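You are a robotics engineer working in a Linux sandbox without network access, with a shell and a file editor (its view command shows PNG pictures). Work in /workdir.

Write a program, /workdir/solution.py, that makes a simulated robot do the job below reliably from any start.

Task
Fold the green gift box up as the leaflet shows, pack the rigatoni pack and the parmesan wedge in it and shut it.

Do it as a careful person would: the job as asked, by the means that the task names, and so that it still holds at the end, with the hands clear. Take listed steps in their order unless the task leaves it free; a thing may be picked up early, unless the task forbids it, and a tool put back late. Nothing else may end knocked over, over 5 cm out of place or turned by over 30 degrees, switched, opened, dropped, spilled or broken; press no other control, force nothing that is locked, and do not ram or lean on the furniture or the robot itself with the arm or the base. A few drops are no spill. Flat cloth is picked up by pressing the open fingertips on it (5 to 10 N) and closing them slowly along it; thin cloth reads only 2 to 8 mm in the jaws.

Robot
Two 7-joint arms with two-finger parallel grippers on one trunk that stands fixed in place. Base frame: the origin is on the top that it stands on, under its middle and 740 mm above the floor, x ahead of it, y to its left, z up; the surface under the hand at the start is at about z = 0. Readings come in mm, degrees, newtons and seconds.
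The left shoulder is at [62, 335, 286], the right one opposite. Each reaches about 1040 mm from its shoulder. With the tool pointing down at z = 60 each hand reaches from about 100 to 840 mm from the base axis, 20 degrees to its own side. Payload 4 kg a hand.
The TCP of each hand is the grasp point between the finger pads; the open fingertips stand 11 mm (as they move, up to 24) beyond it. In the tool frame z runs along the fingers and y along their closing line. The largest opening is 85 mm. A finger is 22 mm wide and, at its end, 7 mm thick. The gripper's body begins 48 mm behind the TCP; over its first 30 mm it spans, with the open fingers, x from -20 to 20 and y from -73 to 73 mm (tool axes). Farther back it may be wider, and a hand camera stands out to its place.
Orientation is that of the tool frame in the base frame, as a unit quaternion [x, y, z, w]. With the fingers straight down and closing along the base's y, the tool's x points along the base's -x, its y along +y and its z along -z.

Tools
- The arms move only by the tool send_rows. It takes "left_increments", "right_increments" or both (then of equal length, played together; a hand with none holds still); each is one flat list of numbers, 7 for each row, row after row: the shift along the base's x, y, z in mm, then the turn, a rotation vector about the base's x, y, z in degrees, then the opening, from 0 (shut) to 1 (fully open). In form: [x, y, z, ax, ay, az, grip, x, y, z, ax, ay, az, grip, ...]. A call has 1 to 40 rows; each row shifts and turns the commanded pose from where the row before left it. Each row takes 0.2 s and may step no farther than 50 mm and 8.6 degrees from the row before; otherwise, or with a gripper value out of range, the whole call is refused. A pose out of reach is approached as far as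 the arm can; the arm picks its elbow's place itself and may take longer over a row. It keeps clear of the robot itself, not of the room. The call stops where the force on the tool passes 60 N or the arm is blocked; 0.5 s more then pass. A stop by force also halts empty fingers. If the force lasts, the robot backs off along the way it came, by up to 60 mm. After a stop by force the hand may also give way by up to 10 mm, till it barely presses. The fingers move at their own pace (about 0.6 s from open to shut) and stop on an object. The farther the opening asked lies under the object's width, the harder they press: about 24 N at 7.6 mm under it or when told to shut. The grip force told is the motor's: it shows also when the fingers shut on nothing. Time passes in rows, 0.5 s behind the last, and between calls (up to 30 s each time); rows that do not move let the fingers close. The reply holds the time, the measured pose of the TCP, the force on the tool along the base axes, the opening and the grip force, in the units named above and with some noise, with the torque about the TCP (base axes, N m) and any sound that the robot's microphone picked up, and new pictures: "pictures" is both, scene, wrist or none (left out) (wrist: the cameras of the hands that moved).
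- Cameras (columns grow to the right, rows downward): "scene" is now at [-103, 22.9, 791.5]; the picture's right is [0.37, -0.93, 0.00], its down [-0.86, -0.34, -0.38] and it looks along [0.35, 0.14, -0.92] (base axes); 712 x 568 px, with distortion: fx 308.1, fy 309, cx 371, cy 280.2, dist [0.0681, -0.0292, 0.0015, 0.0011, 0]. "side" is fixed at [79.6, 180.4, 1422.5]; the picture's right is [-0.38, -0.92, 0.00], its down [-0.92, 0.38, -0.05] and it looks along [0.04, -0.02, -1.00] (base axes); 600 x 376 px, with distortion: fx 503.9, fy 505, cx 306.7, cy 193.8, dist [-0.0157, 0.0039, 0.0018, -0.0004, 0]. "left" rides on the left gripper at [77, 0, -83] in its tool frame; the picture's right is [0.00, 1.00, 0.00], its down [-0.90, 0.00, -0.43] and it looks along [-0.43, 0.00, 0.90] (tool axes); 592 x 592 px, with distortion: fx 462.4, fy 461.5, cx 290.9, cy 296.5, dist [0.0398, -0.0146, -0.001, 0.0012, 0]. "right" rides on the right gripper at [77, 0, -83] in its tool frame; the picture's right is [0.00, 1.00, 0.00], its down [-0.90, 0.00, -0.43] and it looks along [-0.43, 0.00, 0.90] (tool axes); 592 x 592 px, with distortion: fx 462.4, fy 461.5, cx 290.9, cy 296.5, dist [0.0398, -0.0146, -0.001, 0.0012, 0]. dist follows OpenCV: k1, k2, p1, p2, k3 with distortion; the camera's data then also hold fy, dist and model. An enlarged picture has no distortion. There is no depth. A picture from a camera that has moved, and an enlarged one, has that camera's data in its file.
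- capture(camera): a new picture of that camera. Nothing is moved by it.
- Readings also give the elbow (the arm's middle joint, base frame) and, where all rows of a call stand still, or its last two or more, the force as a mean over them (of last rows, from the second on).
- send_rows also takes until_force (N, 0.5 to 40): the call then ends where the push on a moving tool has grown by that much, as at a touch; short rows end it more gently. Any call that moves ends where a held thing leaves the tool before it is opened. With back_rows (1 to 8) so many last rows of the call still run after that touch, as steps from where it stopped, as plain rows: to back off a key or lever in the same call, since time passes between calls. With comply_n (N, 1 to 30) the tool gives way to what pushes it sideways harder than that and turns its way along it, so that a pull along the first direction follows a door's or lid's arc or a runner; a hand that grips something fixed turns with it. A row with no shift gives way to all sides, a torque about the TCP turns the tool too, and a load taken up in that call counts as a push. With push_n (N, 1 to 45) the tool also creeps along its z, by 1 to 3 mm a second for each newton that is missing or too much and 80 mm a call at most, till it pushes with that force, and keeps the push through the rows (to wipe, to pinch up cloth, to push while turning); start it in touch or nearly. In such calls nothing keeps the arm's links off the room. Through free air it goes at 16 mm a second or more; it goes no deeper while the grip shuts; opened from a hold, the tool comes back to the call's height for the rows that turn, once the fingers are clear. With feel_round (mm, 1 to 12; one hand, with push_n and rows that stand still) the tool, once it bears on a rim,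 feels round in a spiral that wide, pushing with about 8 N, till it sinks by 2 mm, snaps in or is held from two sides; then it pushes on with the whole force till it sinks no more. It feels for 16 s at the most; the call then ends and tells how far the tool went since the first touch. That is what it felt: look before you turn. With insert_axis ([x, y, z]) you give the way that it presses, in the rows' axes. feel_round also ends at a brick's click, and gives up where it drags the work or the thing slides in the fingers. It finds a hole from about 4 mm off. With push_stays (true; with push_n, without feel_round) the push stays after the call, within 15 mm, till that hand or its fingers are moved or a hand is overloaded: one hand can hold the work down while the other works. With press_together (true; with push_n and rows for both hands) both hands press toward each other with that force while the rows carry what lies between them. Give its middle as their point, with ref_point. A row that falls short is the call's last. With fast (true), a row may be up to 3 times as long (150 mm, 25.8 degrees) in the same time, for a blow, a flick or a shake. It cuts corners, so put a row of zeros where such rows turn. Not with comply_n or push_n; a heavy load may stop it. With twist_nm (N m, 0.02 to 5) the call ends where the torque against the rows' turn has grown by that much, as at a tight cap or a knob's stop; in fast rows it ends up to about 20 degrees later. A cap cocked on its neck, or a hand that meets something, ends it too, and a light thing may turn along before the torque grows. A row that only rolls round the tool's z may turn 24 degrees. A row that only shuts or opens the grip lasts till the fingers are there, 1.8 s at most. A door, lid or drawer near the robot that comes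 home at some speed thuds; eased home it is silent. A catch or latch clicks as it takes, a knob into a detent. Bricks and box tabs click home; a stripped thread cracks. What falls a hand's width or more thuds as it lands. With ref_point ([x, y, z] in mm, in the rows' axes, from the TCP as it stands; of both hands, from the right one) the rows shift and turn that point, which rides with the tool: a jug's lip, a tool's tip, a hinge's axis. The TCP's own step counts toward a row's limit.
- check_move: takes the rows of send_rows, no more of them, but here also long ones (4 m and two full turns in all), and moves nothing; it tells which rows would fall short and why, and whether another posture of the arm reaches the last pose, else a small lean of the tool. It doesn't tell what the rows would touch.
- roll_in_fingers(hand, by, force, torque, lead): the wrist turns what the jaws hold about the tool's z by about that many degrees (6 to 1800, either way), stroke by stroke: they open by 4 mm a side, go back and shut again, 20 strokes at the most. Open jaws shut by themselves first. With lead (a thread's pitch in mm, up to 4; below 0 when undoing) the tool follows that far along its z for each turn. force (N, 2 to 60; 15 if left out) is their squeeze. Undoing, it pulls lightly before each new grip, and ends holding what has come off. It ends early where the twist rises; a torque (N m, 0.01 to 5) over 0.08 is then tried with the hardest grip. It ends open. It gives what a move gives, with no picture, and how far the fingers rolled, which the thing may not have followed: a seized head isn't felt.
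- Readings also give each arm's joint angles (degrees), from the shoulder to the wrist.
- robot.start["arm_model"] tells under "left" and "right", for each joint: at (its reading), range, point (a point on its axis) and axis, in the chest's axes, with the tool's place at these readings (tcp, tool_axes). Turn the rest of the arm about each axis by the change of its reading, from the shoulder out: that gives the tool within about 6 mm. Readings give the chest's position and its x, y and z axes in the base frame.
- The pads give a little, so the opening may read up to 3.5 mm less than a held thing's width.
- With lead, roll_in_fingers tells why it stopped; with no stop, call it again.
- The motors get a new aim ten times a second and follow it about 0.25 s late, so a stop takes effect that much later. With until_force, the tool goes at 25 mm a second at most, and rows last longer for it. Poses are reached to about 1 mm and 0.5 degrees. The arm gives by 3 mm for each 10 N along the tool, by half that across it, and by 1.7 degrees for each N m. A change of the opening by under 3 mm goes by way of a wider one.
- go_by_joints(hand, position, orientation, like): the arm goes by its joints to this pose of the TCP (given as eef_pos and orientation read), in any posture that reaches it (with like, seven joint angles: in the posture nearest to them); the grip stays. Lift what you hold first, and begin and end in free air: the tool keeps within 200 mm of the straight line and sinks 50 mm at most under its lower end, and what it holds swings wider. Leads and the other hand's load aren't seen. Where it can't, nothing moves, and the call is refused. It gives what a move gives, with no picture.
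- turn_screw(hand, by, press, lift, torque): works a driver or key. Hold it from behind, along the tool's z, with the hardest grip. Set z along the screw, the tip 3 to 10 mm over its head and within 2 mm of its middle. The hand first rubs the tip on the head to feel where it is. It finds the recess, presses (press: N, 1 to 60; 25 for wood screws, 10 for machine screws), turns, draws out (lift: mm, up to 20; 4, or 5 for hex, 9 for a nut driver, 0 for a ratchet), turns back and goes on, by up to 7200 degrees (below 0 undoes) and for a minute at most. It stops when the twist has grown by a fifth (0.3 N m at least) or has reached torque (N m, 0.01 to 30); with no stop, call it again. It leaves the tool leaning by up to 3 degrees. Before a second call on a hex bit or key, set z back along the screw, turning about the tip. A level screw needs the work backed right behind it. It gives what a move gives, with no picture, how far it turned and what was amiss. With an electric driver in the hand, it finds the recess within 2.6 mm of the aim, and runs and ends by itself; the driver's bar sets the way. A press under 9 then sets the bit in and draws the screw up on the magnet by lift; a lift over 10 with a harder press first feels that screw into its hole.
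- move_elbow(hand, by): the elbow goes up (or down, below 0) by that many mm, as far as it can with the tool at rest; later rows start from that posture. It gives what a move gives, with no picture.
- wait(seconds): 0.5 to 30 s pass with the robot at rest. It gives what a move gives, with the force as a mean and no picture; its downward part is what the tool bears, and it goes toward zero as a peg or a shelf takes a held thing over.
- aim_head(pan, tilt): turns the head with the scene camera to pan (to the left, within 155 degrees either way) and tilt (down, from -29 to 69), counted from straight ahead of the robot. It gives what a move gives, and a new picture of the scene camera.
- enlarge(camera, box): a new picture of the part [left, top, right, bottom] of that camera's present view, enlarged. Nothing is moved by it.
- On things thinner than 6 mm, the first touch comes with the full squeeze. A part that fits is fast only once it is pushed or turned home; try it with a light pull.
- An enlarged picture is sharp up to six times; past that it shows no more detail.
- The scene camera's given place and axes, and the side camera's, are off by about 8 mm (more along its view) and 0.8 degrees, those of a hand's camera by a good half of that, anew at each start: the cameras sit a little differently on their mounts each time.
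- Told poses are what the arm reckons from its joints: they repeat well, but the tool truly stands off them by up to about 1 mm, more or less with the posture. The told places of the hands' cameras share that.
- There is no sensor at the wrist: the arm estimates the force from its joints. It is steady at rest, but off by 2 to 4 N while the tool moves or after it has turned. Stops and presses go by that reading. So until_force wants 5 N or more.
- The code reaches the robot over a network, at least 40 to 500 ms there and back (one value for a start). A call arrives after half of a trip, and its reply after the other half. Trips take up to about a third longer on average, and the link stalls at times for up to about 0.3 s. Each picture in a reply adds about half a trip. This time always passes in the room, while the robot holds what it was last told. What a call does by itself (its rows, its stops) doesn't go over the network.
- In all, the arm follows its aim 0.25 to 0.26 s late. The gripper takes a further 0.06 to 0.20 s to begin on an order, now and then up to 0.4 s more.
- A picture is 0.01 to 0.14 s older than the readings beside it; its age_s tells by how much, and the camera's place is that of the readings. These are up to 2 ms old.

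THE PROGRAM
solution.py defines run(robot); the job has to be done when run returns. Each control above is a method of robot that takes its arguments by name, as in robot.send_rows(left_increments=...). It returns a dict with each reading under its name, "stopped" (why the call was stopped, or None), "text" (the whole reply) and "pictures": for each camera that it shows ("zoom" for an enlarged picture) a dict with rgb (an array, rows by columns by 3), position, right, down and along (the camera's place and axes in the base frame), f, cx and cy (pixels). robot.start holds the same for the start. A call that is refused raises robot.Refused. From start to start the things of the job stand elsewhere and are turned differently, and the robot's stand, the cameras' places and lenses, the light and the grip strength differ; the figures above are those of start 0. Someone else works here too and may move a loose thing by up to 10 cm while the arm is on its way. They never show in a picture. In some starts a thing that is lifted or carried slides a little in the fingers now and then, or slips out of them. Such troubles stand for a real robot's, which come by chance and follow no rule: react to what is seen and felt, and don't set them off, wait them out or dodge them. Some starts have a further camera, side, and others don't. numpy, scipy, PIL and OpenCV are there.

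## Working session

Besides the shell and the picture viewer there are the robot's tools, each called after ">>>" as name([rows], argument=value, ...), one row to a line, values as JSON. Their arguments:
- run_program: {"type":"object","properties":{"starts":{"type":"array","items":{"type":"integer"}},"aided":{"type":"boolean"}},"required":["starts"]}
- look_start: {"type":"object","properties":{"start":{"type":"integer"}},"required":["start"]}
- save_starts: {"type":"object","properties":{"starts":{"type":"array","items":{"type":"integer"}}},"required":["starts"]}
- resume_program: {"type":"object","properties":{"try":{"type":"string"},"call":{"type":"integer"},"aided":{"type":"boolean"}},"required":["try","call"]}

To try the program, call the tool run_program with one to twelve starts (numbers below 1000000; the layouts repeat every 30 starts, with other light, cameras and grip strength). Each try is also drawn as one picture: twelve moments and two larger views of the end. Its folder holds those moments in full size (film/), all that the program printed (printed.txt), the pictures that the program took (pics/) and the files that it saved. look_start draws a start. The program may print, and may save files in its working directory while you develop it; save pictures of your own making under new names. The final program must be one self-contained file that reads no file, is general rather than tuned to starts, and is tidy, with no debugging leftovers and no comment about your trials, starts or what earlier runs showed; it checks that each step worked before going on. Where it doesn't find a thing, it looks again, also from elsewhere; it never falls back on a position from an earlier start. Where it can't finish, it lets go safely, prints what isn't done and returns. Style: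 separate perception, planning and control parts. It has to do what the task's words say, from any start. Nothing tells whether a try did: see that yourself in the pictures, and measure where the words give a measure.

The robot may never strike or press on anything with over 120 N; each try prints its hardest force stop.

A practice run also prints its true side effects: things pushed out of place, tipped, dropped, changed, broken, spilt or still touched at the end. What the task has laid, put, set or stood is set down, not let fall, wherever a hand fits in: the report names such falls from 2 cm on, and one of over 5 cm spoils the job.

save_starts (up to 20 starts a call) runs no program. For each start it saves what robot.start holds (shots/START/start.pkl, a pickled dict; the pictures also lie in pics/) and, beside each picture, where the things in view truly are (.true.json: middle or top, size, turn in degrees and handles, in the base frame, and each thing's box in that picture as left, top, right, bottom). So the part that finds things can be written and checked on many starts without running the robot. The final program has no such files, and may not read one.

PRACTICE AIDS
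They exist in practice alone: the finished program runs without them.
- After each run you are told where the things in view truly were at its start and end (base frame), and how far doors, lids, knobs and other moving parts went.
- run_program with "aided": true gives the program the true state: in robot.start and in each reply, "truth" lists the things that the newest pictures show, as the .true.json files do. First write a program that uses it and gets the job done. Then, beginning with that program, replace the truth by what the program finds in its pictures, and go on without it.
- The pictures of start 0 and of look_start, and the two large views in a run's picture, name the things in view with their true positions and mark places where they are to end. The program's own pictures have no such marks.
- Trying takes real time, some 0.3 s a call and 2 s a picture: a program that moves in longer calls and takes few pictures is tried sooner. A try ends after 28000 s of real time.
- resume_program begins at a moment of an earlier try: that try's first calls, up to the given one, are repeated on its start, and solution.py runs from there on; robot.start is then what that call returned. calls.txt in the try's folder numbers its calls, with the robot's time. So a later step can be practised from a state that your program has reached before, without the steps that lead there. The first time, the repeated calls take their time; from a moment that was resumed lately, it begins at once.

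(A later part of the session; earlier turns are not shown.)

```bash
cd /workdir; cat src/steps.py
```

```text
# ---------------------------------------------------------------------------------------------
# The steps of the job
# ---------------------------------------------------------------------------------------------
def stand_by(hands, facings):
    """Brings the hands {side: facing as for the left hand, or None to keep it} to their stations."""
    hands.move({side: np.append(station(side, 0.0)[:5], hands.aim[side][5:]) for side in facings})
    for side, facing in facings.items():
        if facing is not None and (abs(hands.aim[side][5] - side * facing) > 1.0 or hands.astray(side)):
            hands.go_by_joints(side, station(side, facing))


def stand_aside(hands, sides=(LEFT, RIGHT)):
    """Takes the hands out of the middle, with their cameras on the sides of the table."""
    for side in sides:
        if abs(hands.aim[side][5]) > 45.0 or hands.astray(side):
            stand_by(hands, {side: 0.0})
    hands.move({side: station(side, 0.0, aside=True) for side in sides})


def let_go(hands):
    """Opens what the fingers pinch and draws both hands up out of the work."""
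    for side in HAND:
        hands.draw_elbow_in(side)
        pose = hands.measured(side)
        if pose[2] < 200.0:
            pose = opened(pose, min(FULL_GAP, pose[6] + 14.0))
            hands.move({side: [pose, pose, withdrawn(pose, 70.0), at_height(withdrawn(pose, 70.0), max(215.0, pose[2] + 70.0))]}, step=20)
    for side in HAND:
        if hands.astray(side):
            with suppress(hands.robot.Refused):
                hands.go_by_joints(side, station(side, -60.0))
    stand_by(hands, {LEFT: None, RIGHT: None})


def come_over(hands, side, pose):
    """Brings a hand to a pose above the table; for a large turn it goes by its station."""
    if abs(pose[5] - hands.aim[side][5]) > 50.0:
        stand_by(hands, {side: side * (pose[5] - azimuth(side, pose) + azimuth(side, station(side, 0.0)))})
    hands.move({side: [at_height(pose, max(pose[2], min(hands.aim[side][2], 170.0))), pose]})


def grip_food(hands, side, food, pose):
    hands.move({side: with_gap(pose, FULL_GAP)}, until_force=12.0)
    hands.move({side: [with_gap(pose, 0.0)] * 4})
    show(hands, f'grip {food.name}', [side], q=True)  # dev
    if not food.widths[0] < hands.width(side) < food.widths[1]:
        raise Trouble(f"the {food.name} is not between the fingers")


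def set_down(hands, side, pose, gap):
    hands.move({side: [shifted(pose, z=12.0), pose]}, step=8, carrying=True)
    hands.move({side: [opened(pose, gap)] * 3})
    hands.move({side: withdrawn(opened(pose, gap), 110.0)}, step=25)


def carry_food(hands, side, food, path):
    """Grips the food at the first pose of the path and carries it close over the table to the last."""
    grip_food(hands, side, food, path[0])
    hands.move({side: shifted(path[0], z=16.0)}, step=8, carrying=True)
    hands.move({side: [shifted(pose, z=16.0) for pose in path[1:]]}, step=25, turn=6, carrying=True)
    show(hands, 'carried', [side], q=True)  # dev


def lower_into_box(hands, side, food, box):
    """Lifts the food that is held beside the box over its wall and sets it down inside."""
    beside = shifted(hands.aim[side], z=-16.0)
    inside = np.concatenate([box.placed([1.0, 0.0]), [beside[2] + food.packed_height - food.grip_height], beside[3:]])
    try:
        hands.move({side: [shifted(beside, z=80.0), at_height(inside, beside[2] + 80.0)]}, step=25, carrying=True)
        hands.move({side: shifted(inside, z=12.0)}, until_force=8.0, carrying=True)
    except Trouble:
        if hands.width(side) > food.widths[0]:
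            hands.move({side: [at_height(hands.aim[side], beside[2] + 80.0), shifted(beside, z=80.0)]}, step=25)
            set_down(hands, side, beside, FULL_GAP)
        raise
    show(hands, 'in', [side], q=True)  # dev
    set_down(hands, side, inside, food.packed_gap)
    hands.move({side: at_height(hands.aim[side], 200.0)})
    hands.go_by_joints(side, station(side, 0.0))


def drag_blank(hands, box, shift, u):
    """Slides the blank under the shut fingers."""
    side, start, end = drag_poses(box, shift, u)
    hands.move({side: [withdrawn(start, 120.0), withdrawn(start, 14.0)]})
    hands.move({side: start}, step=5)
    hands.move({side: end}, step=3)
    show(hands, f'dragged {shift}', [side], q=True)  # dev
    hands.move({side: withdrawn(end, 120.0)})


def press_down(hands, side, pose, via=(), depth=4.0):
    """Sets shut fingers on the card at `pose` and leaves them pressing."""
    hands.move({side: [*via, at_height(pose, 16.0)]})
    hands.move({side: at_height(pose, -depth)}, step=7)


def hold_down(hands, side, pose, depth):
    press_down(hands, side, pose, via=[at_height(pose, 100.0)], depth=depth)
    show(hands, 'hold', [side], q=True)  # dev


def pushed_out(hands, side, box, flap):
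    """How far the edge of a flap holds the fingers off their aim."""
    outward = flap_pose(box, flap, side, 1.0, 0.0) - flap_pose(box, flap, side, 0.0, 0.0)
    return float(hands.give(side) @ outward[:3])


def feel_edge(hands, side, box, flap, length):
    """Finds the table and the edge of a flat flap by touch: (height of the table, length of the flap)."""
    hands.move({side: [flap_pose(box, flap, side, length + 8, up) for up in (5.0, -1.5)]}, step=7)
    table = hands.measured(side)[2] - 0.2
    for out in length - np.array([4.0, 7.0, 10.0]):
        hands.move({side: [at_height(hands.aim[side], table), flap_pose(box, flap, side, out, table)]}, step=4)
        if pushed_out(hands, side, box, flap) > 2.2:  # dry
            return table, out + pushed_out(hands, side, box, flap)
    raise Trouble(f"the edge of the {flap} was not felt")


def lift_edge(hands, side, box, flap, length, angle, squeezes):
    """Lifts a flat flap by friction on its edge, so far that it stays off the table when let go."""
    for squeeze in squeezes:
        table, felt = feel_edge(hands, side, box, flap, length)
        arc = [flap_pose(box, flap, side, out, up + table)
               for out, up in lifting_arc(felt, np.arange(0.0, angle + 1, 4.0), squeeze)]
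        hands.move({side: arc[:9]}, step=8)
        held = pushed_out(hands, side, box, flap) > 1.3
        show(hands, f'{flap} table {table:.1f} felt {felt:.1f} held {held}', [side])  # dev
        if held:
            hands.move({side: arc[9:]}, step=8)
        hands.move({side: flap_pose(box, flap, side, felt + 6, hands.aim[side][2])}, step=12)
        if held:  # dry
            return felt
    raise Trouble(f"the {flap} slipped off the fingers")


def raise_flap(hands, side, box, flap, length):
    """Lifts the front wall or the tuck flap off the table, then gets behind it and stands it up."""
    felt = length - 1.0
    if box.folds[flap] < 9.0:
        felt = lift_edge(hands, side, box, flap, length, 40.0, (6.5, 8.0, 5.5, 9.0, 7.0))
    hands.move({side: flap_pose(box, flap, side, felt + 6, 2.0)}, step=12)
    show(hands, 'let go', [side])  # dev
    angles = range(12, 93, 8)
    hands.move({side: [flap_pose(box, flap, side, out, up - np.interp(a, [50, 90], [9, 16]), np.interp(a, [55, 90], [0, 1]))
                       for a, (out, up) in zip(angles, lifting_arc(felt, angles, 2.5))]}, step=9)
    show(hands, 'again', [side])  # dev


def hold_lid_down(hands, box, side):
    stand_by(hands, {-side: -150.0, side: 90.0})
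    hold_down(hands, side, box.pose(160.0, side * 32.0, 0.0, lean_v=side * 21.0, facing=side * 90.0), 8.0)


def stand_up_tuck(hands, box, side):
    """While the other hand holds the lid down: raises the tuck flap so far that it stays up."""
    above = flap_pose(box, "tuck", side, TUCK + 8, 120.0)
    hands.move({side: [box.pose(TUCK_HINGE + 40, side * 130.0, 200.0, facing=side * -150.0, gap=FULL_GAP), above,
                       at_height(above, 10.0)]})
    raise_flap(hands, side, box, "tuck", TUCK)
    hands.move({side: [flap_pose(box, "tuck", side, *on_flap(40.0, a), aside=1.0) for a in (100, 112)]}, step=8)
    hands.move({side: [flap_pose(box, "tuck", side, *point, aside=1.0) for point in ((10.0, 45.0), (25.0, 75.0))]}, step=15)
    show(hands, 'tuck up', [side])  # dev


def take_by_tuck(hands, box, side):
    """Pinches the raised tuck flap, as a handle for the whole blank, and takes the other hand off the lid."""
    def pinch(**details):
        return lid_pose(box, side, box.folds["back"], box.folds["lid"], **details)

    other = -side
    hands.move({side: [pinch(depth=-75.0, gap=70.0, du=20.0), pinch(depth=-28.0, gap=70.0, du=15.0)]})
    hands.move({side: [pinch(depth=-28.0, gap=20.0), pinch(gap=16.0), *[pinch()] * 3]}, step=8)
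    show(hands, 'pinched')  # dev
    if not 1.0 < hands.width(side) < 7.0:
        raise Trouble("the tuck flap is not between the fingers")
    hands.move({other: [withdrawn(hands.aim[other], 30.0), hand_pose(215.0, other * 105.0, 50.0, facing=other * 60.0)]})


def bend_lid_back(hands, box, side):
    """With the lid pinched: tips it backward on its crease, so that it pushes the back wall past upright like a strut.
    If the lid buckles the other way instead, it prises the fingers open."""
    def go(*points):
        hands.move({side: [lid_pose(box, side, *angles, depth=11.0) for angles in points]}, step=10)
        show(hands, str(points[-1]), [side])  # dev

    for crease in (100, 110, 118):
        go((80, 8, 4), (crease, 6, 90 - crease))
        hands.wait(3)
        go((80, 4, 10), (58, 0, 38))
        go((61, -12, 45), (72, -26, 46))
        go((86, -46, 46))
        go((104, -46, 28), (120, -44, 10), (136, -43, -4))
        if hands.width(side) < 6.5:
            return
        go((105, -20, 0))
    raise Trouble("the lid does not bend back")


def fold_back(hands, box, side):
    """With the tuck flap pinched: creases the back wall well past upright and brings it back."""
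    other = -side
    hold = box.pose(35.0, other * 185.0, 0.0, lean_u=6.0, facing=other * 60.0)
    press_down(hands, other, hold, via=[at_height(hold, 45.0)], depth=5.0)
    rise = [angles for angles in ((5, 8), (20, 16), (42, 20)) if angles[0] > box.folds["back"]]
    hands.move({side: [lid_pose(box, side, *angles) for angles in (*rise, (64, 26), (64, 26, 28), (64, 26))]}, step=20)
    show(hands, 'up', [side])  # dev
    hands.move({side: lid_pose(box, side, 64, 26, gap=56.0, du=-26.0)}, step=6)
    show(hands, 'open', [side])  # dev
    hands.move({side: lid_pose(box, side, 64, 26, depth=11.0, gap=56.0, du=-26.0)}, step=6)
    show(hands, 'down', [side])  # dev
    hands.move({side: [lid_pose(box, side, 64, 26, depth=11.0, gap=14.0, du=-5.0),
                       *[lid_pose(box, side, 64, 26, depth=11.0)] * 3]}, step=6)
    show(hands, 'deep', [side])  # dev
    if not 1.0 < hands.width(side) < 8.0:
        raise Trouble("the lid is not between the fingers")
    bend_lid_back(hands, box, side)
    hands.move({side: [lid_pose(box, side, *angles, depth=11.0) for angles in ((150, -48, -10), (158, -52, -13))]}, step=10)
    show(hands, '158', [side])  # dev
    hands.wait(15)
    show(hands, 'held', [side])  # dev
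    hands.move({side: [lid_pose(box, side, *angles, depth=11.0)
                       for angles in ((140, -44, -6), (120, -32, 2), (104, -22, 8), (90, -12, 12))]}, step=10)
    hands.move({other: [at_height(hands.aim[other], 40.0), station(other, 90.0)]})


def carry_by_lid(hands, goal, side):
    there = lid_pose(goal, side, 90, -12, 12, depth=11.0)
    hands.move({side: [shifted(hands.aim[side], z=4.0), shifted(there, z=4.0), there]}, step=12)
    show(hands, 'carried', [side])  # dev
    hands.move({side: [with_gap(there, 60.0)] * 2 + [withdrawn(with_gap(there, 60.0), 80.0)]})


def hold_floor_from_behind(hands, box, side):
    """The other hand goes ahead to the front wall's edge; this one then reaches past it and presses on the floor."""
    other = -side
    stand_by(hands, {other: -120.0, side: -150.0})
    above = flap_pose(box, "front", other, WALL + 8, 200.0)
    hands.move({other: [box.pose(-40.0, other * 30.0, 265.0, facing=other * -120.0, gap=FULL_GAP), above, at_height(above, 10.0)]})
    hold = box.pose(22.0, side * 30.0, 0.0, lean_u=-3.0, lean_v=side * 25.0, facing=other * 168.0)
    press_down(hands, side, hold, depth=11.0, via=[box.pose(20.0, side * 200.0, 170.0, facing=other * 150.0), withdrawn(hold, 110.0)])
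    show(hands, 'hold', [side], q=True)  # dev


def fold_front(hands, box, side):
    """While the other hand holds the floor down: raises the front wall and creases it well past upright."""
    raise_flap(hands, side, box, "front", WALL - 1)
    for leg in ((100, 115, 130), (140,), (148,), (156,)):
        hands.move({side: [flap_pose(box, "front", side, *on_flap(48.0, a), aside=1.0) for a in leg]}, step=7)
        show(hands, str(leg[-1]), [side])  # dev
    hands.wait(15)
    show(hands, 'held', [side])  # dev
    hands.move({side: [*(flap_pose(box, "front", side, *on_flap(48.0, a), aside=1.0) for a in (135, 115, 95, 75)),
                       flap_pose(box, "front", side, 16.0, 90.0, aside=1.0)]}, step=12)


def shift_by_front(hands, box, goal, side):
    """Pinches the front wall and slides the box to `goal`."""
    def pinch(at, z, gap):
        u = box.spot("front", -HALF_DEPTH - 52.0, 0.0)[0]
        return at.pose(u, side * 42.0, z, lean_v=side * 10.0, facing=side * -90.0, gap=gap)

    stand_by(hands, {side: -90.0, -side: None})
    hands.move({side: [pinch(box, 110.0, 36.0), pinch(box, 46.0, 36.0)], -side: shifted(hands.aim[-side], y=-side * 50.0)})
    hands.move({side: [pinch(box, 46.0, 0.0)] * 3})
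    if not 1.0 < hands.width(side) < 7.0:
        raise Trouble("the front wall is not between the fingers")
    hands.move({side: [pinch(box, 47.0, 0.0), pinch(goal, 47.0, 0.0), pinch(goal, 46.0, 0.0)]}, step=12)
    hands.move({side: [*[pinch(goal, 46.0, 26.0)] * 2, pinch(goal, 100.0, 26.0)]})


def bend_back_ear(hands, box, side):
    """Reaches under the lid's wing from the side and bends a back ear so far that it stays clear of the wing."""
    start = ear_pose(box, 1, side, -45.0, FROM_THE_SIDE)
    entry = shifted(start, -30.0, side * 70.0, 60.0)
    hands.move({side: with_gap(hands.aim[side], 0.0)})
    hands.go_by_joints(side, entry, like=WRIST_TURNED)
    show(hands, 'entry', [side], q=True)  # dev
    hands.move({side: [shifted(start, y=side * 45.0), start]}, step=25)
    show(hands, 'start', [side], q=True)  # dev
    hands.move({side: [ear_pose(box, 1, side, a, FROM_THE_SIDE) for a in np.arange(-13.0, 116.0, 16.0)]}, step=12, until_force=20.0)
    show(hands, 'bent', [side], q=True)  # dev
    hands.wait(4)
    hands.move({side: [*(ear_pose(box, 1, side, a, FROM_THE_SIDE) for a in (80, 45)), entry]}, step=20)
    show(hands, 'out', [side], q=True)  # dev
    hands.go_by_joints(side, station(side, 90.0))


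def fold_ear(hands, box, side, wall):
    """Creases an ear almost flat against its wall, so that it stays across the box."""
    first = EAR_POSTURES[wall][0][0]
    start = ear_pose(box, wall, side, first)
    hands.move({side: [withdrawn(start, 85.0), withdrawn(start, 45.0)]})
    hands.move({side: [start, *(ear_pose(box, wall, side, a) for a in [*range(first + 16, 140, 16), 152])]}, step=12, until_force=20.0)
    show(hands, 'ear 152', [side], q=wall > 0)  # dev
    hands.wait(8)
    hands.move({side: [ear_pose(box, wall, side, a) for a in (125, 100, 80, 62)]}, step=15)
    hands.move({side: withdrawn(hands.aim[side], 85.0)})
    show(hands, 'ear free', [side])  # dev


def stand_wall_upright(hands, box, side, wall):
    """Pinches a wall's folded ear and draws the wall a little past upright."""
    name = "back" if wall > 0 else "front"
    ear = f"{HAND[side]} {name} ear"

    def pinch(angle, gap):
        u, v, z = box.folded({name: angle, ear: 90.0}).spot(ear, wall * (HALF_DEPTH + 32.0), side * (EAR_HINGE + 34.0))
        return box.pose(u, v, z, lean_u=wall * (82.0 - angle), facing=side * -180.0, gap=gap)

    start = pinch(79.0, 40.0)
    hands.move({side: [at_height(start, 100.0), start, *[with_gap(start, 0.0)] * 4]})
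    hands.move({side: [pinch(a, 0.0) for a in np.linspace(79.0, 97.0, 5)]}, step=8)
    show(hands, 'pulled', [side])  # dev
    hands.move({side: [*[pinch(97.0, 40.0)] * 3, at_height(pinch(97.0, 40.0), 100.0)]})


def roll_side(hands, box, side):
    """Raises a side wall and rolls its inner wall over the ears. The fingers stay astride of the roll."""
    length = INNER + STRIP / 2
    if max(box.folds[f"{HAND[side]} {panel}"] for panel in ("outer", "inner")) < 12.0:
        above = flap_pose(box, "inner", side, length + 8, 90.0)
        hands.move({side: [above, at_height(above, 10.0)]})
        lift_edge(hands, side, box, "inner", length, 75.0, (5.5, 6.5, 4.5, 7.5, 5.0))
        show(hands, 'I free', [side], q=True)  # dev
    hands.move({side: [straddle_pose(box, side, 240.0, z, 0.0, 0.0, False) for z in (70.0, 12.0)]})
    sweep = (228, 12, 0, 0), (200, 34, 0, 0), (166, 65, 8, 20), (136, 82, 18, 40), (92, 87, 30, 50), (56, 77, 32, 46)
    hands.move({side: [straddle_pose(box, side, *point, False) for point in sweep]}, step=12)
    show(hands, 'over', [side], q=True)  # dev
    hands.move({side: [straddle_pose(box, side, HALF_WIDTH + CARD / 2, *point, True)
                       for point in ((45, 25, 49), (35, 15, 43), (27, 6, 30))]}, step=6)
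    hands.move({side: [roll_pose(box, side, 0.0, 24.0, 8.0, gap) for gap in (14.0, 10.0, 10.0)]}, step=10)
    for _ in range(3):
        show(hands, 'pinch', [side])  # dev
        if hands.width(side) < 14.5:
            break
        hands.move({side: [roll_pose(box, side, 0.0, z, 8.0, gap)
                           for z, gap in ((24, 27), (24, 27), (22, 27), (23, 18), (25, 14), (28, 10), (28, 10))]}, step=4)
    hands.move({side: roll_pose(box, side, 20.0, 22.0, -35.0, 10.0)}, step=10)
    show(hands, 'astride', [side], q=True)  # dev


def draw_back_upright(hands, box, side):
    """Hooks a finger behind the tuck flap and draws it forward. A leaning back wall holds its ears too high for the roll."""
    over = tuck_end_hook(box, side, 15.0, 35.0)
    hands.move({side: [at_height(hands.aim[side], over[2]), over, tuck_end_hook(box, side, 15.0, -14.0)]})
    hands.move({side: tuck_end_hook(box.folded({"back": 90.0}), side, -14.0, -20.0)}, step=10)
    show(hands, 'hooked', [side], q=True)  # dev


def press_tabs(hands, box, side):
    """Presses the roll down with the palm till both tabs click home, and lets go of it."""
    for z, gap in ((7, 9), (3, 9), (-1, 9), (-1, 4), (-4, 4), (20, 9), (20, 3), (3, 9), (-4, 9), (-4, 3), (20, 13), (3, 10), (-6, 7)):
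        hands.move({side: roll_pose(box, side, 20.0, z, -35.0, gap)}, step=4)
        show(hands, f'press {z} {gap}', [side])  # dev
        if hands.clicks >= 2:
            break
    leaving = (20, 24, -35, 9), (20, 26, -35, 30), (20, 26, -35, 30), (0, 130, -30, 30)
    hands.move({side: [roll_pose(box, side, *point) for point in leaving]}, step=15)
    show(hands, 'left roll', [side], q=True)  # dev


def pinch_tuck(hands, box, side, facing):
    """Takes the tuck flap of the standing box and holds the lid upright with it."""
    lid, upright = box.folds["lid"], 90.0 - box.folds["back"]
    lean = np.clip(102.0 - lid_angle(box) - box.folds["tuck"], -40.0, 12.0)
    start = shifted(tuck_pinch(box, side, facing, lid, lean - 6.0, gap=64.0), x=7.0)
    hands.move({side: [withdrawn(start, 70.0), start]})
    hands.move({side: [tuck_pinch(box, side, facing, lid + 4.0, lean, gap=gap) for gap in (20.0, 0.0, 0.0, 0.0)]}, step=10)
    if not 1.0 < hands.width(side) < 7.0:
        raise Trouble("the tuck flap is not between the fingers")
    hands.move({side: [tuck_pinch(box, side, facing, *point, above=4.0)
                       for point in np.linspace((lid + 4.0, lean), (upright, min(lean, 0.0)), 4)]}, step=6)
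    show(hands, 'upright', [side], q=True)  # dev


def fold_wing(hands, box, side):
    """While the other hand holds the lid upright: creases a wing almost flat against the lid."""
    start = wing_pose(box, side, -22.0)
    hands.move({side: [withdrawn(start, 70.0), start]})
    for leg in ((0, 20, 40, 60, 80), (100, 120, 140, 162)):
        hands.move({side: [wing_pose(box, side, angle) for angle in leg]}, step=12)
        show(hands, str(leg[-1]))  # dev
    hands.wait(10)
    hands.move({side: [*(wing_pose(box, side, angle) for angle in (135, 110, 90, 70)), withdrawn(wing_pose(box, side, 70), 70.0)]}, step=15)
    show(hands, 'wing free')  # dev


def let_go_of_tuck(hands, side):
    pose = with_gap(hands.aim[side], 64.0)
    hands.move({side: [pose, pose, withdrawn(pose, 75.0)]}, step=20)


def hold_wall_top(hands, box, side):
    top = wall_top_pose(box, side)
    hands.move({side: [withdrawn(top, 120.0), withdrawn(top, 10.0)]})
    hands.move({side: shifted(top, z=-16.0)}, step=6)
    show(hands, 'wall top', [side], q=True)  # dev


def crease_tuck(hands, box, side):
    """With the tuck flap pinched: tips the lid back and the hand forward, which bends the flap."""
    upright = 90.0 - box.folds["back"]
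    for leg in (((-10, -12), (-22, -25)), ((-34, -40), (-46, -55))):
        hands.move({side: [tuck_pinch(box, side, -90.0, upright - 3 + lid, lean) for lid, lean in leg]}, step=14)
        show(hands, f'crease {leg[-1]}')  # dev
    hands.wait(4)
    hands.move({side: [tuck_pinch(box, side, -90.0, upright - 3 + lid, lean) for lid, lean in ((-34, -45), (-22, -38), (-10, -38))]}, step=14)
    let_go_of_tuck(hands, side)
    show(hands, 'creased', [side], q=True)  # dev


def push_lid_back(hands, box, side):
    """Opens a lid that hangs forward, so far and so long that its crease pulls it back again."""
    start = tuck_end_push(box, side, box.folds["lid"], ahead=15.0)
    hands.move({side: [at_height(start, hands.aim[side][2]), start]})
    lids = np.linspace(box.folds["lid"], 36.0 - box.folds["back"], 12)
    hands.move({side: [tuck_end_push(box, side, lid) for lid in lids]}, step=12, until_force=20.0)
    show(hands, 'pushed back', [side], q=True)  # dev
    hands.wait(15)
    hands.move({side: [tuck_end_push(box, side, lids[-1], ahead=60.0), shifted(tuck_end_push(box, side, lids[-1], ahead=60.0), z=60.0)]}, step=15)


def steer_tuck_in(hands, box, side):
    """Draws the lid down with one finger while the other bends the tuck flap in behind the front wall."""
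    start = hook_pose(box, side, box.folds["lid"] - 8.0, 26.0)
    hands.move({side: [withdrawn(start, 85.0), start]})
    show(hands, 'hook start')  # dev
    box = box.folded({"back": 90.0})
    for leg in (((-5, 26), (10, 26)), ((25, 28),), ((40, 36),)):
        hands.move({side: [hook_pose(box, side, *point) for point in leg]}, step=14)
        show(hands, f'hook {leg[-1]}', q=True)  # dev
        if leg[-1][0] == 25 and abs(hands.give(side)[0]) > 1.5: hands.robot.capture(camera=HAND[side]); hands.robot.enlarge(camera='scene', box=[250, 120, 480, 330])  # dev
    hands.move({side: hook_pose(box, side, 41, 40, gap=58.0)}, step=8)
    show(hands, 'narrow', [side])  # dev
    hands.move({side: [corner_pose(box, side, *point) for point in ((43, 52, 18, 42), (45, 72, 22, 40), (47, 92, 30, 38))]}, step=6)
    show(hands, 'corner 92', [side])  # dev
    for tuck in (120.0, 130.0):
        for point in ((49, tuck - 6, 38, 36), (52, tuck, 42, 35), (61, tuck, 42, 34), (69, tuck - 8, 44, 32)):
            hands.move({side: corner_pose(box, side, *point)}, step=6)
            show(hands, f'corner {point}', [side])  # dev
        if hands.give(side)[2] < 5.5:
            break
    else:
        raise Trouble("the tuck flap does not go in")
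    for point in ((70, -8, 44, 54), (70, 12, 44, 58), (70, 32, 44, 56), (72, 30, 44, 30)):
        hands.move({side: [hook_pose(box, side, *point)] * 2}, step=6)
        show(hands, f'over {point}', [side])  # dev


def press_lid(hands, box, side):
    """Presses the lid home and holds it there till its crease has eased."""
    box = box.folded({"back": 90.0})
    for lid, lean, gap, z in ((82, 14, 30, 0), (88, 0, 26, 0), (90, 0, 26, -3), (90, 0, 26, -6)):
        hands.move({side: shifted(hook_pose(box, side, lid, lean, on_lid=44.0, gap=gap), z=z)}, step=6)
        show(hands, f'press {lid:.0f}', [side])  # dev
    hands.wait(15)
    hands.move({side: shifted(hands.aim[side], z=20.0)}, step=5)
    show(hands, 'off', [side])  # dev
    hands.move({side: shifted(hands.aim[side], z=80.0)})
```

```bash
cd /workdir; cat src/sight.py; cat dev/truth.py; cat dev/st.sh dev/brief.sh dev/mk.sh
```

```text
# ---------------------------------------------------------------------------------------------
# Perception: what the pictures show
# ---------------------------------------------------------------------------------------------
class View:
    """One picture. `errors` holds for each camera how it sits off its told pose: [turn (deg), shift (mm)]."""

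    def __init__(self, camera, picture, errors):
        self.camera, self.errors = camera, errors
        self.told_position = np.array(picture["position"], float)
        self.told_axes = np.array([picture["right"], picture["down"], picture["along"]], float)
        self.mount = np.eye(3) if camera == "scene" else self.told_axes
        self.focal = np.array([picture["f"], picture.get("fy", picture["f"])])
        self.centre = np.array([picture["cx"], picture["cy"]])
        self.distortion = picture.get("dist", np.zeros(5))
        rgb = cv2.GaussianBlur(picture["rgb"].astype(np.float32), (0, 0), 0.8)
        darkest = rgb.min(axis=2)
        white = np.median(rgb[darkest >= np.percentile(darkest, 80)], axis=0)
        red, green, blue = np.moveaxis(rgb / white, 2, 0)
        self.size = red.shape
        self.tint = green - red
        self.green = (np.minimum(green - red, green - 0.9 * blue) / (green + 0.02) > 0.17).astype(np.float32)
        self.yellow = ((red - blue > 0.16 * red + 0.015) & (red > green) & (red - green < 0.44 * (red - blue))).astype(np.float32)
        self.pale = self.yellow * (red - blue < 0.325 * red)
        self.brown = cv2.dilate(np.clip((red - green) / 0.06, 0.0, 1.0), np.ones((3, 3)))

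    @property
    def position(self):
        return self.told_position + self.errors[self.camera][3:] @ self.mount

    def project(self, points):
        """Pixels (column, row) of points of the base frame."""
        turn = cv2.Rodrigues(np.radians(self.errors[self.camera][:3] @ self.mount))[0]
        local = (points - self.position) @ turn @ self.told_axes.T
        x, y = np.moveaxis(np.clip(local[..., :2] / np.maximum(local[..., 2:], 1.0), -1.6, 1.6), -1, 0)
        k1, k2, p1, p2, k3 = self.distortion
        r2 = np.minimum(x * x + y * y, 2.6)
        radial = 1 + r2 * (k1 + r2 * (k2 + r2 * k3))
        bent = np.stack([x * radial + 2 * p1 * x * y + p2 * (r2 + 2 * x * x),
                         y * radial + p1 * (r2 + 2 * y * y) + 2 * p2 * x * y], axis=-1)
        return bent * self.focal + self.centre

    def pixels_per_mm(self, points):
        return self.focal[0] / np.maximum((points - self.position) @ self.told_axes[2], 1.0)

    def shows(self, pixels):
        return ((pixels > 2) & (pixels < np.array(self.size[::-1]) - 3)).all(axis=-1)

    @staticmethod
    def sample(image, pixels):
        return map_coordinates(image, [pixels[..., 1], pixels[..., 0]], order=1)

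    def face_height(self, frame):
        """Which face of a panel is turned toward the camera."""
        return CARD if (self.position - frame[:3, 3]) @ frame[:3, 2] > CARD / 2 else 0.0

    def faces(self, box):
        """{panel: corners of the face that is turned toward the camera}"""
        return {panel: placed(frame, OUTLINES[panel], self.face_height(frame)) for panel, frame in box.frames().items()}

    def silhouette(self, box):
        return filled(self.size, [self.project(face) for face in self.faces(box).values()])


class Plan:
    """A level grid of points round (x, y), for pictures as seen from straight above."""

    def __init__(self, x, y, half_x, half_y, step, z=0.0):
        self.corner, self.step = np.array([x - half_x, y - half_y]), step
        xs, ys = np.arange(0.0, 2 * half_x + 1e-6, step), np.arange(0.0, 2 * half_y + 1e-6, step)
        self.points = np.stack(np.broadcast_arrays(xs[None, :] + x - half_x, ys[:, None] + y - half_y, z), axis=-1)

    def of(self, view, image):
        return view.sample(image, view.project(self.points))

    def place(self, cells):
        return self.corner + self.step * np.asarray(cells, float)


def placed(frame, flat_points, z):
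    return flat_points @ frame[:3, :2].T + frame[:3, 2] * z + frame[:3, 3]


def filled(size, polygons):
    mask = np.zeros(size, np.float32)
    for polygon in polygons:
        cv2.fillPoly(mask, [np.round(polygon * 8).astype(np.int32)], 1.0, shift=3)
    return mask


def _edge_samples(spacing=5.0):
    """{panel: (points along its outline, their outward normals)}"""
    samples = {}
    for panel, corners in OUTLINES.items():
        sense = np.sign(cv2.contourArea(corners.astype(np.float32), oriented=True))
        points, normals = [], []
        for a, b in zip(corners, np.roll(corners, -1, axis=0)):
            length = np.linalg.norm(b - a)
            count = max(1, int((length - 4.0) / spacing))
            points += [a + (b - a) * (0.5 + (k - (count - 1) / 2) * spacing / length) for k in range(count)]
            normals += [sense * np.array([b[1] - a[1], a[0] - b[0]]) / length] * count
        samples[panel] = np.array(points), np.array(normals)
    return samples


def _cut_samples():
    """{panel: points along those of its edges that are cut, not creased}"""
    samples = {}
    for panel, (parent, _, _) in CREASES.items():
        points, normals = EDGE_SAMPLES[panel]
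        neighbours = [OUTLINES[name].astype(np.float32) for name in (parent, *children(panel))]
        samples[panel] = points[[all(cv2.pointPolygonTest(outline, tuple(probe), False) < 0 for outline in neighbours)
                                 for probe in points + normals]]
    return samples


EDGE_SAMPLES = _edge_samples()
CUT_SAMPLES = _cut_samples()


class Outline:
    """Where one view shows green end, looked for within `reach` mm of the outline that `box` would have."""

    def __init__(self, view, box, reach):
        self.view = view
        frames = box.frames()
        self.heights = {panel: view.face_height(frame) for panel, frame in frames.items()}
        points = self._points(frames, 0.0, 0.0)
        pixels, scale = view.project(points), view.pixels_per_mm(points)
        along = view.project(self._points(frames, 0.0, 1.0)) - pixels
        normals = along[:, ::-1] * [1, -1] / np.maximum(np.linalg.norm(along, axis=1, keepdims=True), 1e-6)
        width = ((view.project(self._points(frames, 1.0, 0.0)) - pixels) * normals).sum(axis=1) / scale
        normals *= (np.sign(width) * scale)[:, None]
        body = view.silhouette(box)
        bare = view.sample(body, pixels + 3.0 * normals) + view.sample(body, pixels + 7.0 * normals) == 0
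        expected = bare & (np.abs(width) > 0.2) & view.shows(pixels + 4.0 * normals) & view.shows(pixels - 4.0 * normals)

        offsets = np.arange(-reach - 3.0, reach + 3.01, 0.25)
        lines = pixels[expected, None] + offsets[:, None] * normals[expected, None]
        tint, green = view.sample(view.tint, lines), view.sample(view.green, lines)
        fall = (tint[:, 8:-16] - tint[:, 16:-8]) * (green[:, :-24] > 0.5) * (green[:, 24:] < 0.5) * view.shows(lines[:, 24:])
        fall = np.maximum(fall, 0.0)
        best = (fall * (1.0 - 0.5 * np.abs(offsets[12:-12]) / reach)).argmax(axis=1)
        weights = fall * (np.abs(np.arange(fall.shape[1]) - best[:, None]) <= 4)
        found = fall.max(axis=1) > 0.02
        offset = (weights @ offsets[12:-12])[found] / weights.sum(axis=1)[found]

        self.expected = int(expected.sum())
        self.chosen = np.flatnonzero(expected)[found]
        self.seen = pixels[self.chosen] + offset[:, None] * normals[self.chosen]
        self.normals = normals[self.chosen] / scale[self.chosen, None] ** 2

    def _points(self, frames, out, along):
        return np.vstack([placed(frames[panel], points + out * normals + along * normals[:, ::-1] * [1, -1], self.heights[panel])
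                          for panel, (points, normals) in EDGE_SAMPLES.items()])

    def misses(self, frames):
        """How many mm the outline of the panels in these frames lies outside of the one seen."""
        pixels = self.view.project(self._points(frames, 0.0, 0.0)[self.chosen])
        return ((pixels - self.seen) * self.normals).sum(axis=1)


def search_box(view, guess, yaws):
    """Where, turned by one of `yaws`, a box folded like `guess` covers most of the green."""
    step, half = 4.0, 300.0
    plan = Plan(250.0, 0.0, 350.0 + half, 420.0 + half, step)
    green = plan.of(view, view.green - 0.25).astype(np.float32)
    eye, cells = view.position, int(2 * half / step) + 1
    results = []
    for yaw in yaws:
        shadows = [eye[:2] + (face - eye)[:, :2] * eye[2] / (eye[2] - face[:, 2:])
                   for face in view.faces(guess.moved_to(guess.x, guess.y, yaw)).values()]
        shape = filled((cells, cells), [(shadow - [guess.x, guess.y] + half) / step for shadow in shadows])
        rim = cv2.dilate(shape, np.ones((9, 9))) - shape
        _, score, _, cell = cv2.minMaxLoc(cv2.matchTemplate(green, shape - rim, cv2.TM_CCORR))
        results.append((score, *(plan.place(cell) + half), yaw))
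    return guess.moved_to(*max(results)[1:])


def fit_box(views, box, reaches, creases=(), cameras=()):
    """Fits the box's place, the given creases and the given cameras' errors to the outlines seen.
    Returns the box and the share of its outline that was seen where it should be."""
    errors = views[0].errors
    start = np.hstack([box.x, box.y, box.yaw, *(box.folds[crease] for crease in creases), *(errors[name] for name in cameras)])
    prior = np.hstack([start[:3 + len(creases)], np.zeros(6 * len(cameras))])
    spread = np.hstack([50.0, 50.0, 20.0, [10.0] * len(creases), [0.6, 0.6, 0.6, 6.0, 6.0, 6.0] * len(cameras)])

    def applied(values):
        errors.update(zip(cameras, values[3 + len(creases):].reshape(-1, 6).copy()))
        return box.moved_to(*values[:3]).folded(dict(zip(creases, values[3:])))

    def misses(values):
        frames = applied(values).frames()
        return np.hstack([outline.misses(frames) for outline in outlines])

    def residuals(values):
        miss = misses(values) / (reach / 4)
        return np.hstack([miss / (1 + miss ** 2) ** 0.25, (values - prior) / spread])

    values = start
    for reach in reaches:
        outlines = [Outline(view, applied(values), reach) for view in views]
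        values = least_squares(residuals, values, x_scale=spread, xtol=1e-5, ftol=1e-4, max_nfev=15).x
    share = (np.abs(misses(values)) < 0.6 * reaches[-1]).sum() / max(1, sum(outline.expected for outline in outlines))
    return applied(values), share


def scan_rims(view, box, ranges):
    """The card's cut edges are brown. Tries all folds in `ranges` {crease: angles} and returns the box whose
    edges lie best on brown, and the share of them that does."""
    panels = set(ranges).union(*(children(crease) for crease in ranges if crease == "lid"))

    def share(candidate):
        frames = candidate.frames()
        points = np.vstack([placed(frames[panel], CUT_SAMPLES[panel], CARD / 2) for panel in panels])
        return view.sample(view.brown, view.project(points)).mean()

    best = max((box.folded(dict(zip(ranges, angles))) for angles in product(*ranges.values())), key=share)
    return best, share(best)


def scan_folds(view, box, ranges):
    """Tries all folds in `ranges` {crease: angles} and returns the box that covers most green and least else."""
    green = view.green - 0.5
    return max((box.folded(dict(zip(ranges, angles))) for angles in product(*ranges.values())),
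               key=lambda candidate: (view.silhouette(candidate) * green).sum())


def food_in_box(view, food, box):
    """Whether a good patch of the food's colour shows between the walls."""
    u, v = np.meshgrid(np.arange(-40.0, 46.0), np.arange(-72.0, 73.0))
    points = np.dstack([box.placed(np.dstack([u, v])), np.full(u.shape, food.packed_height + FOOD_MIDDLE)])
    patch = (view.sample(view.pale if food.pale else view.yellow, view.project(points)) > 0.5).astype(np.uint8)
    return cv2.morphologyEx(patch, cv2.MORPH_OPEN, np.ones((7, 7))).sum() > 900


def find_food(view, food, plan):
    """The yellow patch that is most like the food: (how well the shapes agree, from 0 to 1, its frame)."""
    yellow = cv2.morphologyEx((plan.of(view, view.yellow) > 0.5).astype(np.uint8), cv2.MORPH_CLOSE, np.ones((3, 3)))
    pale = plan.of(view, view.pale)
    best = 0.0, None
    for contour in cv2.findContours(yellow, cv2.RETR_EXTERNAL, cv2.CHAIN_APPROX_SIMPLE)[0]:
        hull = plan.place(cv2.convexHull(contour)[:, 0]).astype(np.float32)
        moments = cv2.moments(hull)
        if not 1000.0 < moments["m00"] < 9000.0:
            continue
        patch = filled(yellow.shape, [contour[:, 0]]) * yellow > 0
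        if (pale[patch].mean() > 0.5) != food.pale:
            continue
        axis = np.degrees(np.arctan2(2 * moments["mu11"], moments["mu20"] - moments["mu02"])) / 2
        for yaw in (axis, axis + 180.0):
            frame = Frame(moments["m10"] / moments["m00"], moments["m01"] / moments["m00"], yaw)
            outline = frame.placed(food.outline).astype(np.float32)
            common = cv2.intersectConvexConvex(hull, outline)[0]
            match = common / (moments["m00"] + cv2.contourArea(outline) - common)
            if match > best[0]:
                best = match, frame
    return best


def leaflet_foot(view, box):
    """The least x of the leaflet's foot, told from the green of its lowest pictures."""
    plan = Plan(450.0, 0.0, 150.0, 450.0, 2.0)
    prints = view.green * (cv2.dilate(view.silhouette(box), np.ones((11, 11))) == 0)
    cells = cv2.morphologyEx((plan.of(view, prints) > 0.5).astype(np.uint8), cv2.MORPH_OPEN, np.ones((5, 5))) > 0
    return plan.points[cells][:, 0].min() - LEAFLET_MARGIN if cells.any() else None


class Eyes:
    """Takes pictures and tells from them where the things are."""

    def __init__(self, robot):
        self.robot = robot
        self.errors = {camera: np.zeros(6) for camera in ("scene", *HAND.values())}
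        self.reaches = (20.0, 12.0, 8.0)
        self.head = View("scene", robot.aim_head(pan=0.0, tilt=66.0)["pictures"]["scene"], self.errors)

    def view(self, camera):
        return View(camera, self.robot.capture(camera=camera)["pictures"][camera], self.errors)

    def close_up(self, *boxes):
        pixels = self.head.project(np.vstack([face for box in boxes for face in self.head.faces(box).values()]))
        corners = np.clip([pixels.min(axis=0) - 14.0, pixels.max(axis=0) + 14.0], 0.0, self.head.size[::-1])
        return View("scene", self.robot.enlarge(camera="scene", box=corners.ravel().tolist())["pictures"]["zoom"], self.errors)

    def box(self, guesses, creases=()):
        """The box that fits best, from these guesses on, and its close-up: where it is expected, or else wherever it is now."""
        for search in (False, True):
            if search:
                whole = self.view("scene")
                guesses = [search_box(whole, guess, guess.yaw + np.arange(-44.0, 45.0, 4.0)) for guess in guesses]
            view = self.close_up(*guesses)
            box, share = max((fit_box([view], guess, self.reaches, creases) for guess in guesses), key=lambda fit: fit[1])
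            if share > 0.45:
                return box, view
        raise Trouble("the box is not to be seen")

    def lid(self, box, camera):
        """The box with its back wall, lid and tuck flap as a camera beside it shows them."""
        view = self.view(camera)
        guess = scan_folds(view, box.folded({"back": 87.0}), {"lid": np.arange(-42.0, 97.0, 5.0), "tuck": np.arange(-90.0, 121.0, 15.0)})
        seen, share = fit_box([view], guess, self.reaches, ("back", "lid", "tuck"))
        if share < 0.3:
            raise Trouble("the lid is not to be seen")
        return box.folded(seen.folds | {"lid": min(seen.folds["lid"], 180.0 - seen.folds["back"])})

    def calibrate(self, box, views):
        """Finds how the cameras sit on their mounts from their views of the flat blank."""
        before = dict(self.errors)
        box, share = fit_box([self.close_up(box), *views], box, (20.0, 12.0, 6.0, 3.0, 2.0), cameras=list(self.errors))
        if share < 0.5:
            self.errors.update(before)
            raise Trouble("the cameras do not agree on the blank")
        self.reaches = (12.0, 6.0, 3.0, 2.5)
        return box

    def leaflet_foot(self, box):
        foot = leaflet_foot(self.view("scene"), box)
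        if foot is None:
            raise Trouble("the leaflet is not to be seen")
        return foot

    def food(self, food, cameras, near=None):
        """Where the food lies on the table, by the first of the cameras that shows it well; None if none shows it."""
        plan = Plan(near.x, near.y, 200.0, 200.0, 1.0, FOOD_MIDDLE) if near else Plan(280.0, 0.0, 350.0, 650.0, 2.0, FOOD_MIDDLE)
        best = 0.4, None
        for camera in cameras:
            best = max(best, find_food(self.view(camera), food, plan), key=lambda found: found[0])
            if best[0] > 0.72:
                break
        return best[1]




# ---- dev only
np.set_printoptions(precision=1, suppress=True, linewidth=200)
TN = {"front wall": "front", "back wall": "back", "lid": "lid", "tuck flap": "tuck"}
for _n in ("left", "right"):
    TN.update({f"{_n} front ear": f"{_n} front ear", f"{_n} back ear": f"{_n} back ear", f"{_n} lid wing": f"{_n} wing",
               f"{_n} outer wall": f"{_n} outer", f"{_n} wall top": f"{_n} strip", f"{_n} inner wall": f"{_n} inner"})
SHORT = {"front": "F", "back": "B", "lid": "L", "tuck": "T"}
for _n in ("left", "right"):
    SHORT.update({f"{_n} front ear": _n[0] + "Ef", f"{_n} back ear": _n[0] + "Eb", f"{_n} wing": _n[0] + "W",
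                  f"{_n} outer": _n[0] + "O", f"{_n} strip": _n[0] + "S", f"{_n} inner": _n[0] + "I"})
PIV = {"front": (-HALF_DEPTH, 0), "back": (HALF_DEPTH, 0), "lid": (LID_HINGE, 0), "tuck": (TUCK_HINGE, 0)}
for _s, _n in HAND.items():
    PIV.update({f"{_n} outer": (0, _s * HALF_WIDTH), f"{_n} strip": (0, _s * (HALF_WIDTH + WALL)), f"{_n} inner": (0, _s * INNER_HINGE)})
KNOWN = {}
SHOWN = {}


def log(*a):
    with open('log.txt', 'a') as f: print(*a, file=f)


def true_things(reply):
    return {t["name"]: t for t in reply.get("truth", [])}


def true_box(reply):
    T = true_things(reply)
    folds = {TN[k[15:]]: t["now"] for k, t in T.items() if k[15:] in TN}
    KNOWN.update(folds)
    b = T["green gift box"]
    box = Box(b["centre"][0], b["centre"][1], wrapped(b["yaw"] + 90), dict(KNOWN))
    P = [((0, 0), b["centre"][:2])]
    for k, t in T.items():
        n = TN.get(k[15:])
        if n in PIV and (CREASES[n][0] == 'floor' or (CREASES[n][0] in folds and CREASES[CREASES[n][0]][0] == 'floor')): P.append((box.spot(n, *PIV[n])[:2], t["pivot"][:2]))
    a, w = np.array([p[0] for p in P], float), np.array([p[1] for p in P], float)
    if len(P) >= 3 and np.ptp(a, axis=0).max() > 100:
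        a0, w0 = a - a.mean(0), w - w.mean(0)
        yaw = np.degrees(np.arctan2((a0[:, 0] * w0[:, 1] - a0[:, 1] * w0[:, 0]).sum(), (a0 * w0).sum()))
        c = w.mean(0) - np.array([[cosd(yaw), -sind(yaw)], [sind(yaw), cosd(yaw)]]) @ a.mean(0)
        box = box.moved_to(*c, yaw)
    box.tilt = b["tilt"]
    return box


def show(h, tag="", sides=(LEFT, RIGHT), q=False):
    o = f"{tag} t={h.reply['time']:.0f}"
    for s in sides:
        o += f" |{HAND[s][0]} e={(h.measured(s) - h.aim[s])[:3]} F={h.force(s).round().astype(int)} w={h.read(s, 'grip_width')}"
        if q: o += f" q={h.read(s, 'joint angles').round().astype(int)} ey={h.read(s, 'elbow')[1]:.0f}"
    if "green gift box" in true_things(h.reply):
        b = true_box(h.reply)
        o += f" | {b.x:.1f},{b.y:.1f},{b.yaw:.1f},t{b.tilt} " + " ".join(f"{SHORT[k]}{v:.0f}" for k, v in b.folds.items() if abs(v - SHOWN.get(k, 0)) >= 1.5)
        SHOWN.update({k: v for k, v in b.folds.items() if abs(v - SHOWN.get(k, 0)) >= 1.5})
    log(o)



import pickle, traceback
LOOKS = []


class Spy:
    """Passes calls on, counts them and keeps the last reply."""
    def __init__(s, robot): s.robot, s.start, s.Refused, s.n, s.last = robot, robot.start, robot.Refused, 0, robot.start; s.wide = {}
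    def __getattr__(s, name):
        def call(**k):
            s.n += 1; s.last = getattr(s.robot, name)(**k)
            ex = [l[:150] for l in s.last["text"].split("\n") if l and not l.startswith(("time", "left_", "right_", "chest", "head pan", "left joints allow", "right joints allow", "stops so far", "hardest press"))] if name in ('send_rows', 'go_by_joints') else []
            if ex: log('   !', s.n, name, *ex)
            for h in ('left',):
                if h + '_elbow' in s.last:
                    e = s.last[h + '_elbow']; w = np.array(s.last[h + '_eef_pos']) - Rotation.from_quat(s.last[h + '_orientation']).as_matrix()[:, 2] * 310
                    y = max(abs(e[1]) + 25, abs(w[1]))
                    if y > 385 and abs(y - s.wide.get(h, 0)) > 8: log('   WIDE', s.n, h, 'elbow %.0f wrist %.0f' % (e[1], w[1]))
                    s.wide[h] = y
            return s.last
        return call


def save_look(kind, pictures, **k):
    for c, p in pictures: p['jpg'] = cv2.imencode('.png', p['rgb'])[1]
    pickle.dump(dict(kind=kind, pictures=[(c, {a: b for a, b in p.items() if a != 'rgb'}) for c, p in pictures], **k), open(f'look{len(LOOKS):02d}.pkl', 'wb')); LOOKS.append(kind)


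RealEyes, RealJob = Eyes, Job


class DevEyes(Eyes):
    cheat = False
    def close_up(s, *boxes):
        view = RealEyes.close_up(s, *boxes); s.shot = s.robot.last; return view
    def box(s, guesses, creases=()):
        try: b, view = RealEyes.box(s, guesses, creases)
        except Trouble: b = view = None
        r = s.shot; guess = guesses[0]
        if 'truth' in r and 'green gift box' in true_things(r):
            t = true_box(r)
            if b: log('  LOOK', len(LOOKS), 'call', s.robot.n, 'true %.1f %.1f %.1f' % (t.x, t.y, t.yaw), 'err %.1f %.1f %.1f share %.2f' % (b.x - t.x, b.y - t.y, b.yaw - t.yaw, fit_box([view], b, s.reaches[-1:])[1]), *(f'{SHORT[c]} {b.folds[c]:.0f}/{t.folds[c]:.0f}' for c in creases))
        else:
            t = b or guess
            if b: log('  LOOK', len(LOOKS), 'call', s.robot.n, 'seen %.1f %.1f %.1f' % (t.x, t.y, t.yaw), *(f'{SHORT[c]} {b.folds[c]:.0f}' for c in creases))
        save_look('box', [('scene', dict(r['pictures']['zoom']))], guess=(guess.x, guess.y, guess.yaw, guess.folds), true=(t.x, t.y, t.yaw, t.folds), errors=dict(s.errors), creases=creases, truth=r.get('truth'))
        if b is None: raise Trouble('the box is not to be seen')
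        return (Box(t.x, t.y, t.yaw, t.folds) if s.cheat else b), view
    def lid(s, box, camera):
        try: b = RealEyes.lid(s, box, camera)
        except Trouble: b = None
        r = s.robot.last; t = true_box(r) if 'truth' in r and 'green gift box' in true_things(r) else (b or box)
        log('  LID', len(LOOKS), 'call', s.robot.n, *(f'{SHORT[c]} {b.folds[c]:.0f}/{t.folds[c]:.0f}' for c in ('back', 'lid', 'tuck') if b))
        save_look('lid', [(camera, dict(r['pictures'][camera]))], guess=(box.x, box.y, box.yaw, box.folds), true=(t.x, t.y, t.yaw, t.folds), errors=dict(s.errors), creases=(), truth=r.get('truth'))
        if b is None: raise Trouble('the lid is not to be seen')
        return b
    def calibrate(s, box, views):
        b = RealEyes.calibrate(s, box, views)
        if 'truth' not in s.robot.last: return b
        t = true_box(s.robot.last); log('  CALIB err %.1f %.1f %.1f' % (b.x - t.x, b.y - t.y, b.yaw - t.yaw), *s.errors.values())
        return t if s.cheat else b
    def leaflet_foot(s, box):
        f = RealEyes.leaflet_foot(s, box); t = true_things(s.robot.last).get('leaflet')
        if t: log('  FOOT %.0f true %.0f y %.0f yaw %.0f' % (f, t['centre'][0] - 96.5, t['centre'][1], wrapped(t['yaw'] + 90)))
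        return f
    def food(s, food, cameras, near=None):
        f = RealEyes.food(s, food, cameras, near); t = true_things(s.robot.last).get(food.name)
        log('  FOOD', food.name, cameras, f and np.array([f.x, f.y, f.yaw]), t and f and (Frame(*t['centre'][:2], t['yaw']).local([f.x, f.y]), round(wrapped(2 * (f.yaw - t['yaw'])) / 2)))
        return f


def dev_run(robot, cheat=False, first=0, last=99, setup=None, attempts=2):
    global Eyes, ATTEMPTS
    robot = Spy(robot); DevEyes.cheat = cheat; Eyes = DevEyes; ATTEMPTS = attempts
    job = Job(robot)
    if setup: setup(job)
    for i, stage in enumerate(job.stages()):
        if not first <= i <= last: continue
        log('==', i, stage.name, 'call', robot.n)
        pickle.dump(dict(box=job.box and (job.box.x, job.box.y, job.box.yaw, job.box.folds), foot=job.foot, worker=job.worker, errors=dict(job.eyes.errors), call=robot.n), open(f'state{i:02d}.pkl', 'wb'))
        try: done = job.attempt(stage)
        except Exception as e: log(traceback.format_exc()); print(repr(e)[:200]); done = False
        if not done: print('FAILED', i, stage.name, 'call', robot.n); log('FAILED'); break
    else:
        if last > 20: job.hands.wait(30); job.look(); show(job.hands, 'later')
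        print('done', robot.n); log('DONE')
    job.leave()


def resumed(robot, run, stage):
    """A job with the knowledge that `run` had at the start of `stage`."""
    global Eyes
    Eyes = DevEyes; robot = Spy(robot); job = Job(robot); d = STATES[run, stage]
    job.box = d['box'] and Box(*d['box']); job.foot, job.worker = d['foot'], d['worker']
    job.eyes.errors.update({k: np.array(v) for k, v in d['errors'].items()})
    if stage > 3: job.eyes.reaches = (12.0, 6.0, 3.0, 2.5)
    return job
#!/bin/bash
# usage: dev/st.sh 055_start8 6 [first last]  -> log of one stage, compact
awk -v s=$2 '/^== /{on=($2==s)} on' /workdir/runs/$1/log.txt | sed -E "s/ t=[0-9]+//; s/ \(the readings.*measured one//; s/; the commanded pose is now the measured one//; s/ +/ /g; s/\[ /[/g; s/ \]/]/g; s/,t0//" | sed -n "${3:-1},${4:-200}p" | cut -c1-${W:-190}
#!/bin/bash
cd /workdir; dev/sum.sh $1 | grep -v LID | cut -c1-130 | paste -sd' ' | sed 's/ # /\n# /g; s/WIDE //g; s/left elbow //g; s/wrist //g'; grep -H "^ *!" runs/$1*/log.txt | grep -v "left the tool;\|heard: click, click$\|click, click stopped" | sed 's/runs.//; s/.log.txt: *!//' | cut -c1-170 | head -20; python3 dev/leaf.py $1; dev/press.sh $1
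#!/bin/bash
# usage: dev/mk.sh [run:stage ...] <<E (run code) E
cd /workdir; python3 - "$@" > /tmp/states.py <<'P'
import sys,pickle
S={}
for a in sys.argv[1:]:
    r,i=a.split(':'); d=pickle.load(open(f'runs/{r}/state{int(i):02d}.pkl','rb'))
    d['errors']={k:[float(x) for x in v] for k,v in d['errors'].items()}; d['foot']=d['foot'] and float(d['foot'])
    if d['box']: d['box']=(*map(float,d['box'][:3]),{k:float(v) for k,v in d['box'][3].items()})
    S[r,int(i)]=d
print('STATES =',S)
P
cat src/head.py src/control.py src/model.py src/sight.py src/plan.py src/steps.py src/job.py dev/truth.py /tmp/states.py - > solution.py; python3 -c "import ast;ast.parse(open('solution.py').read())"
```

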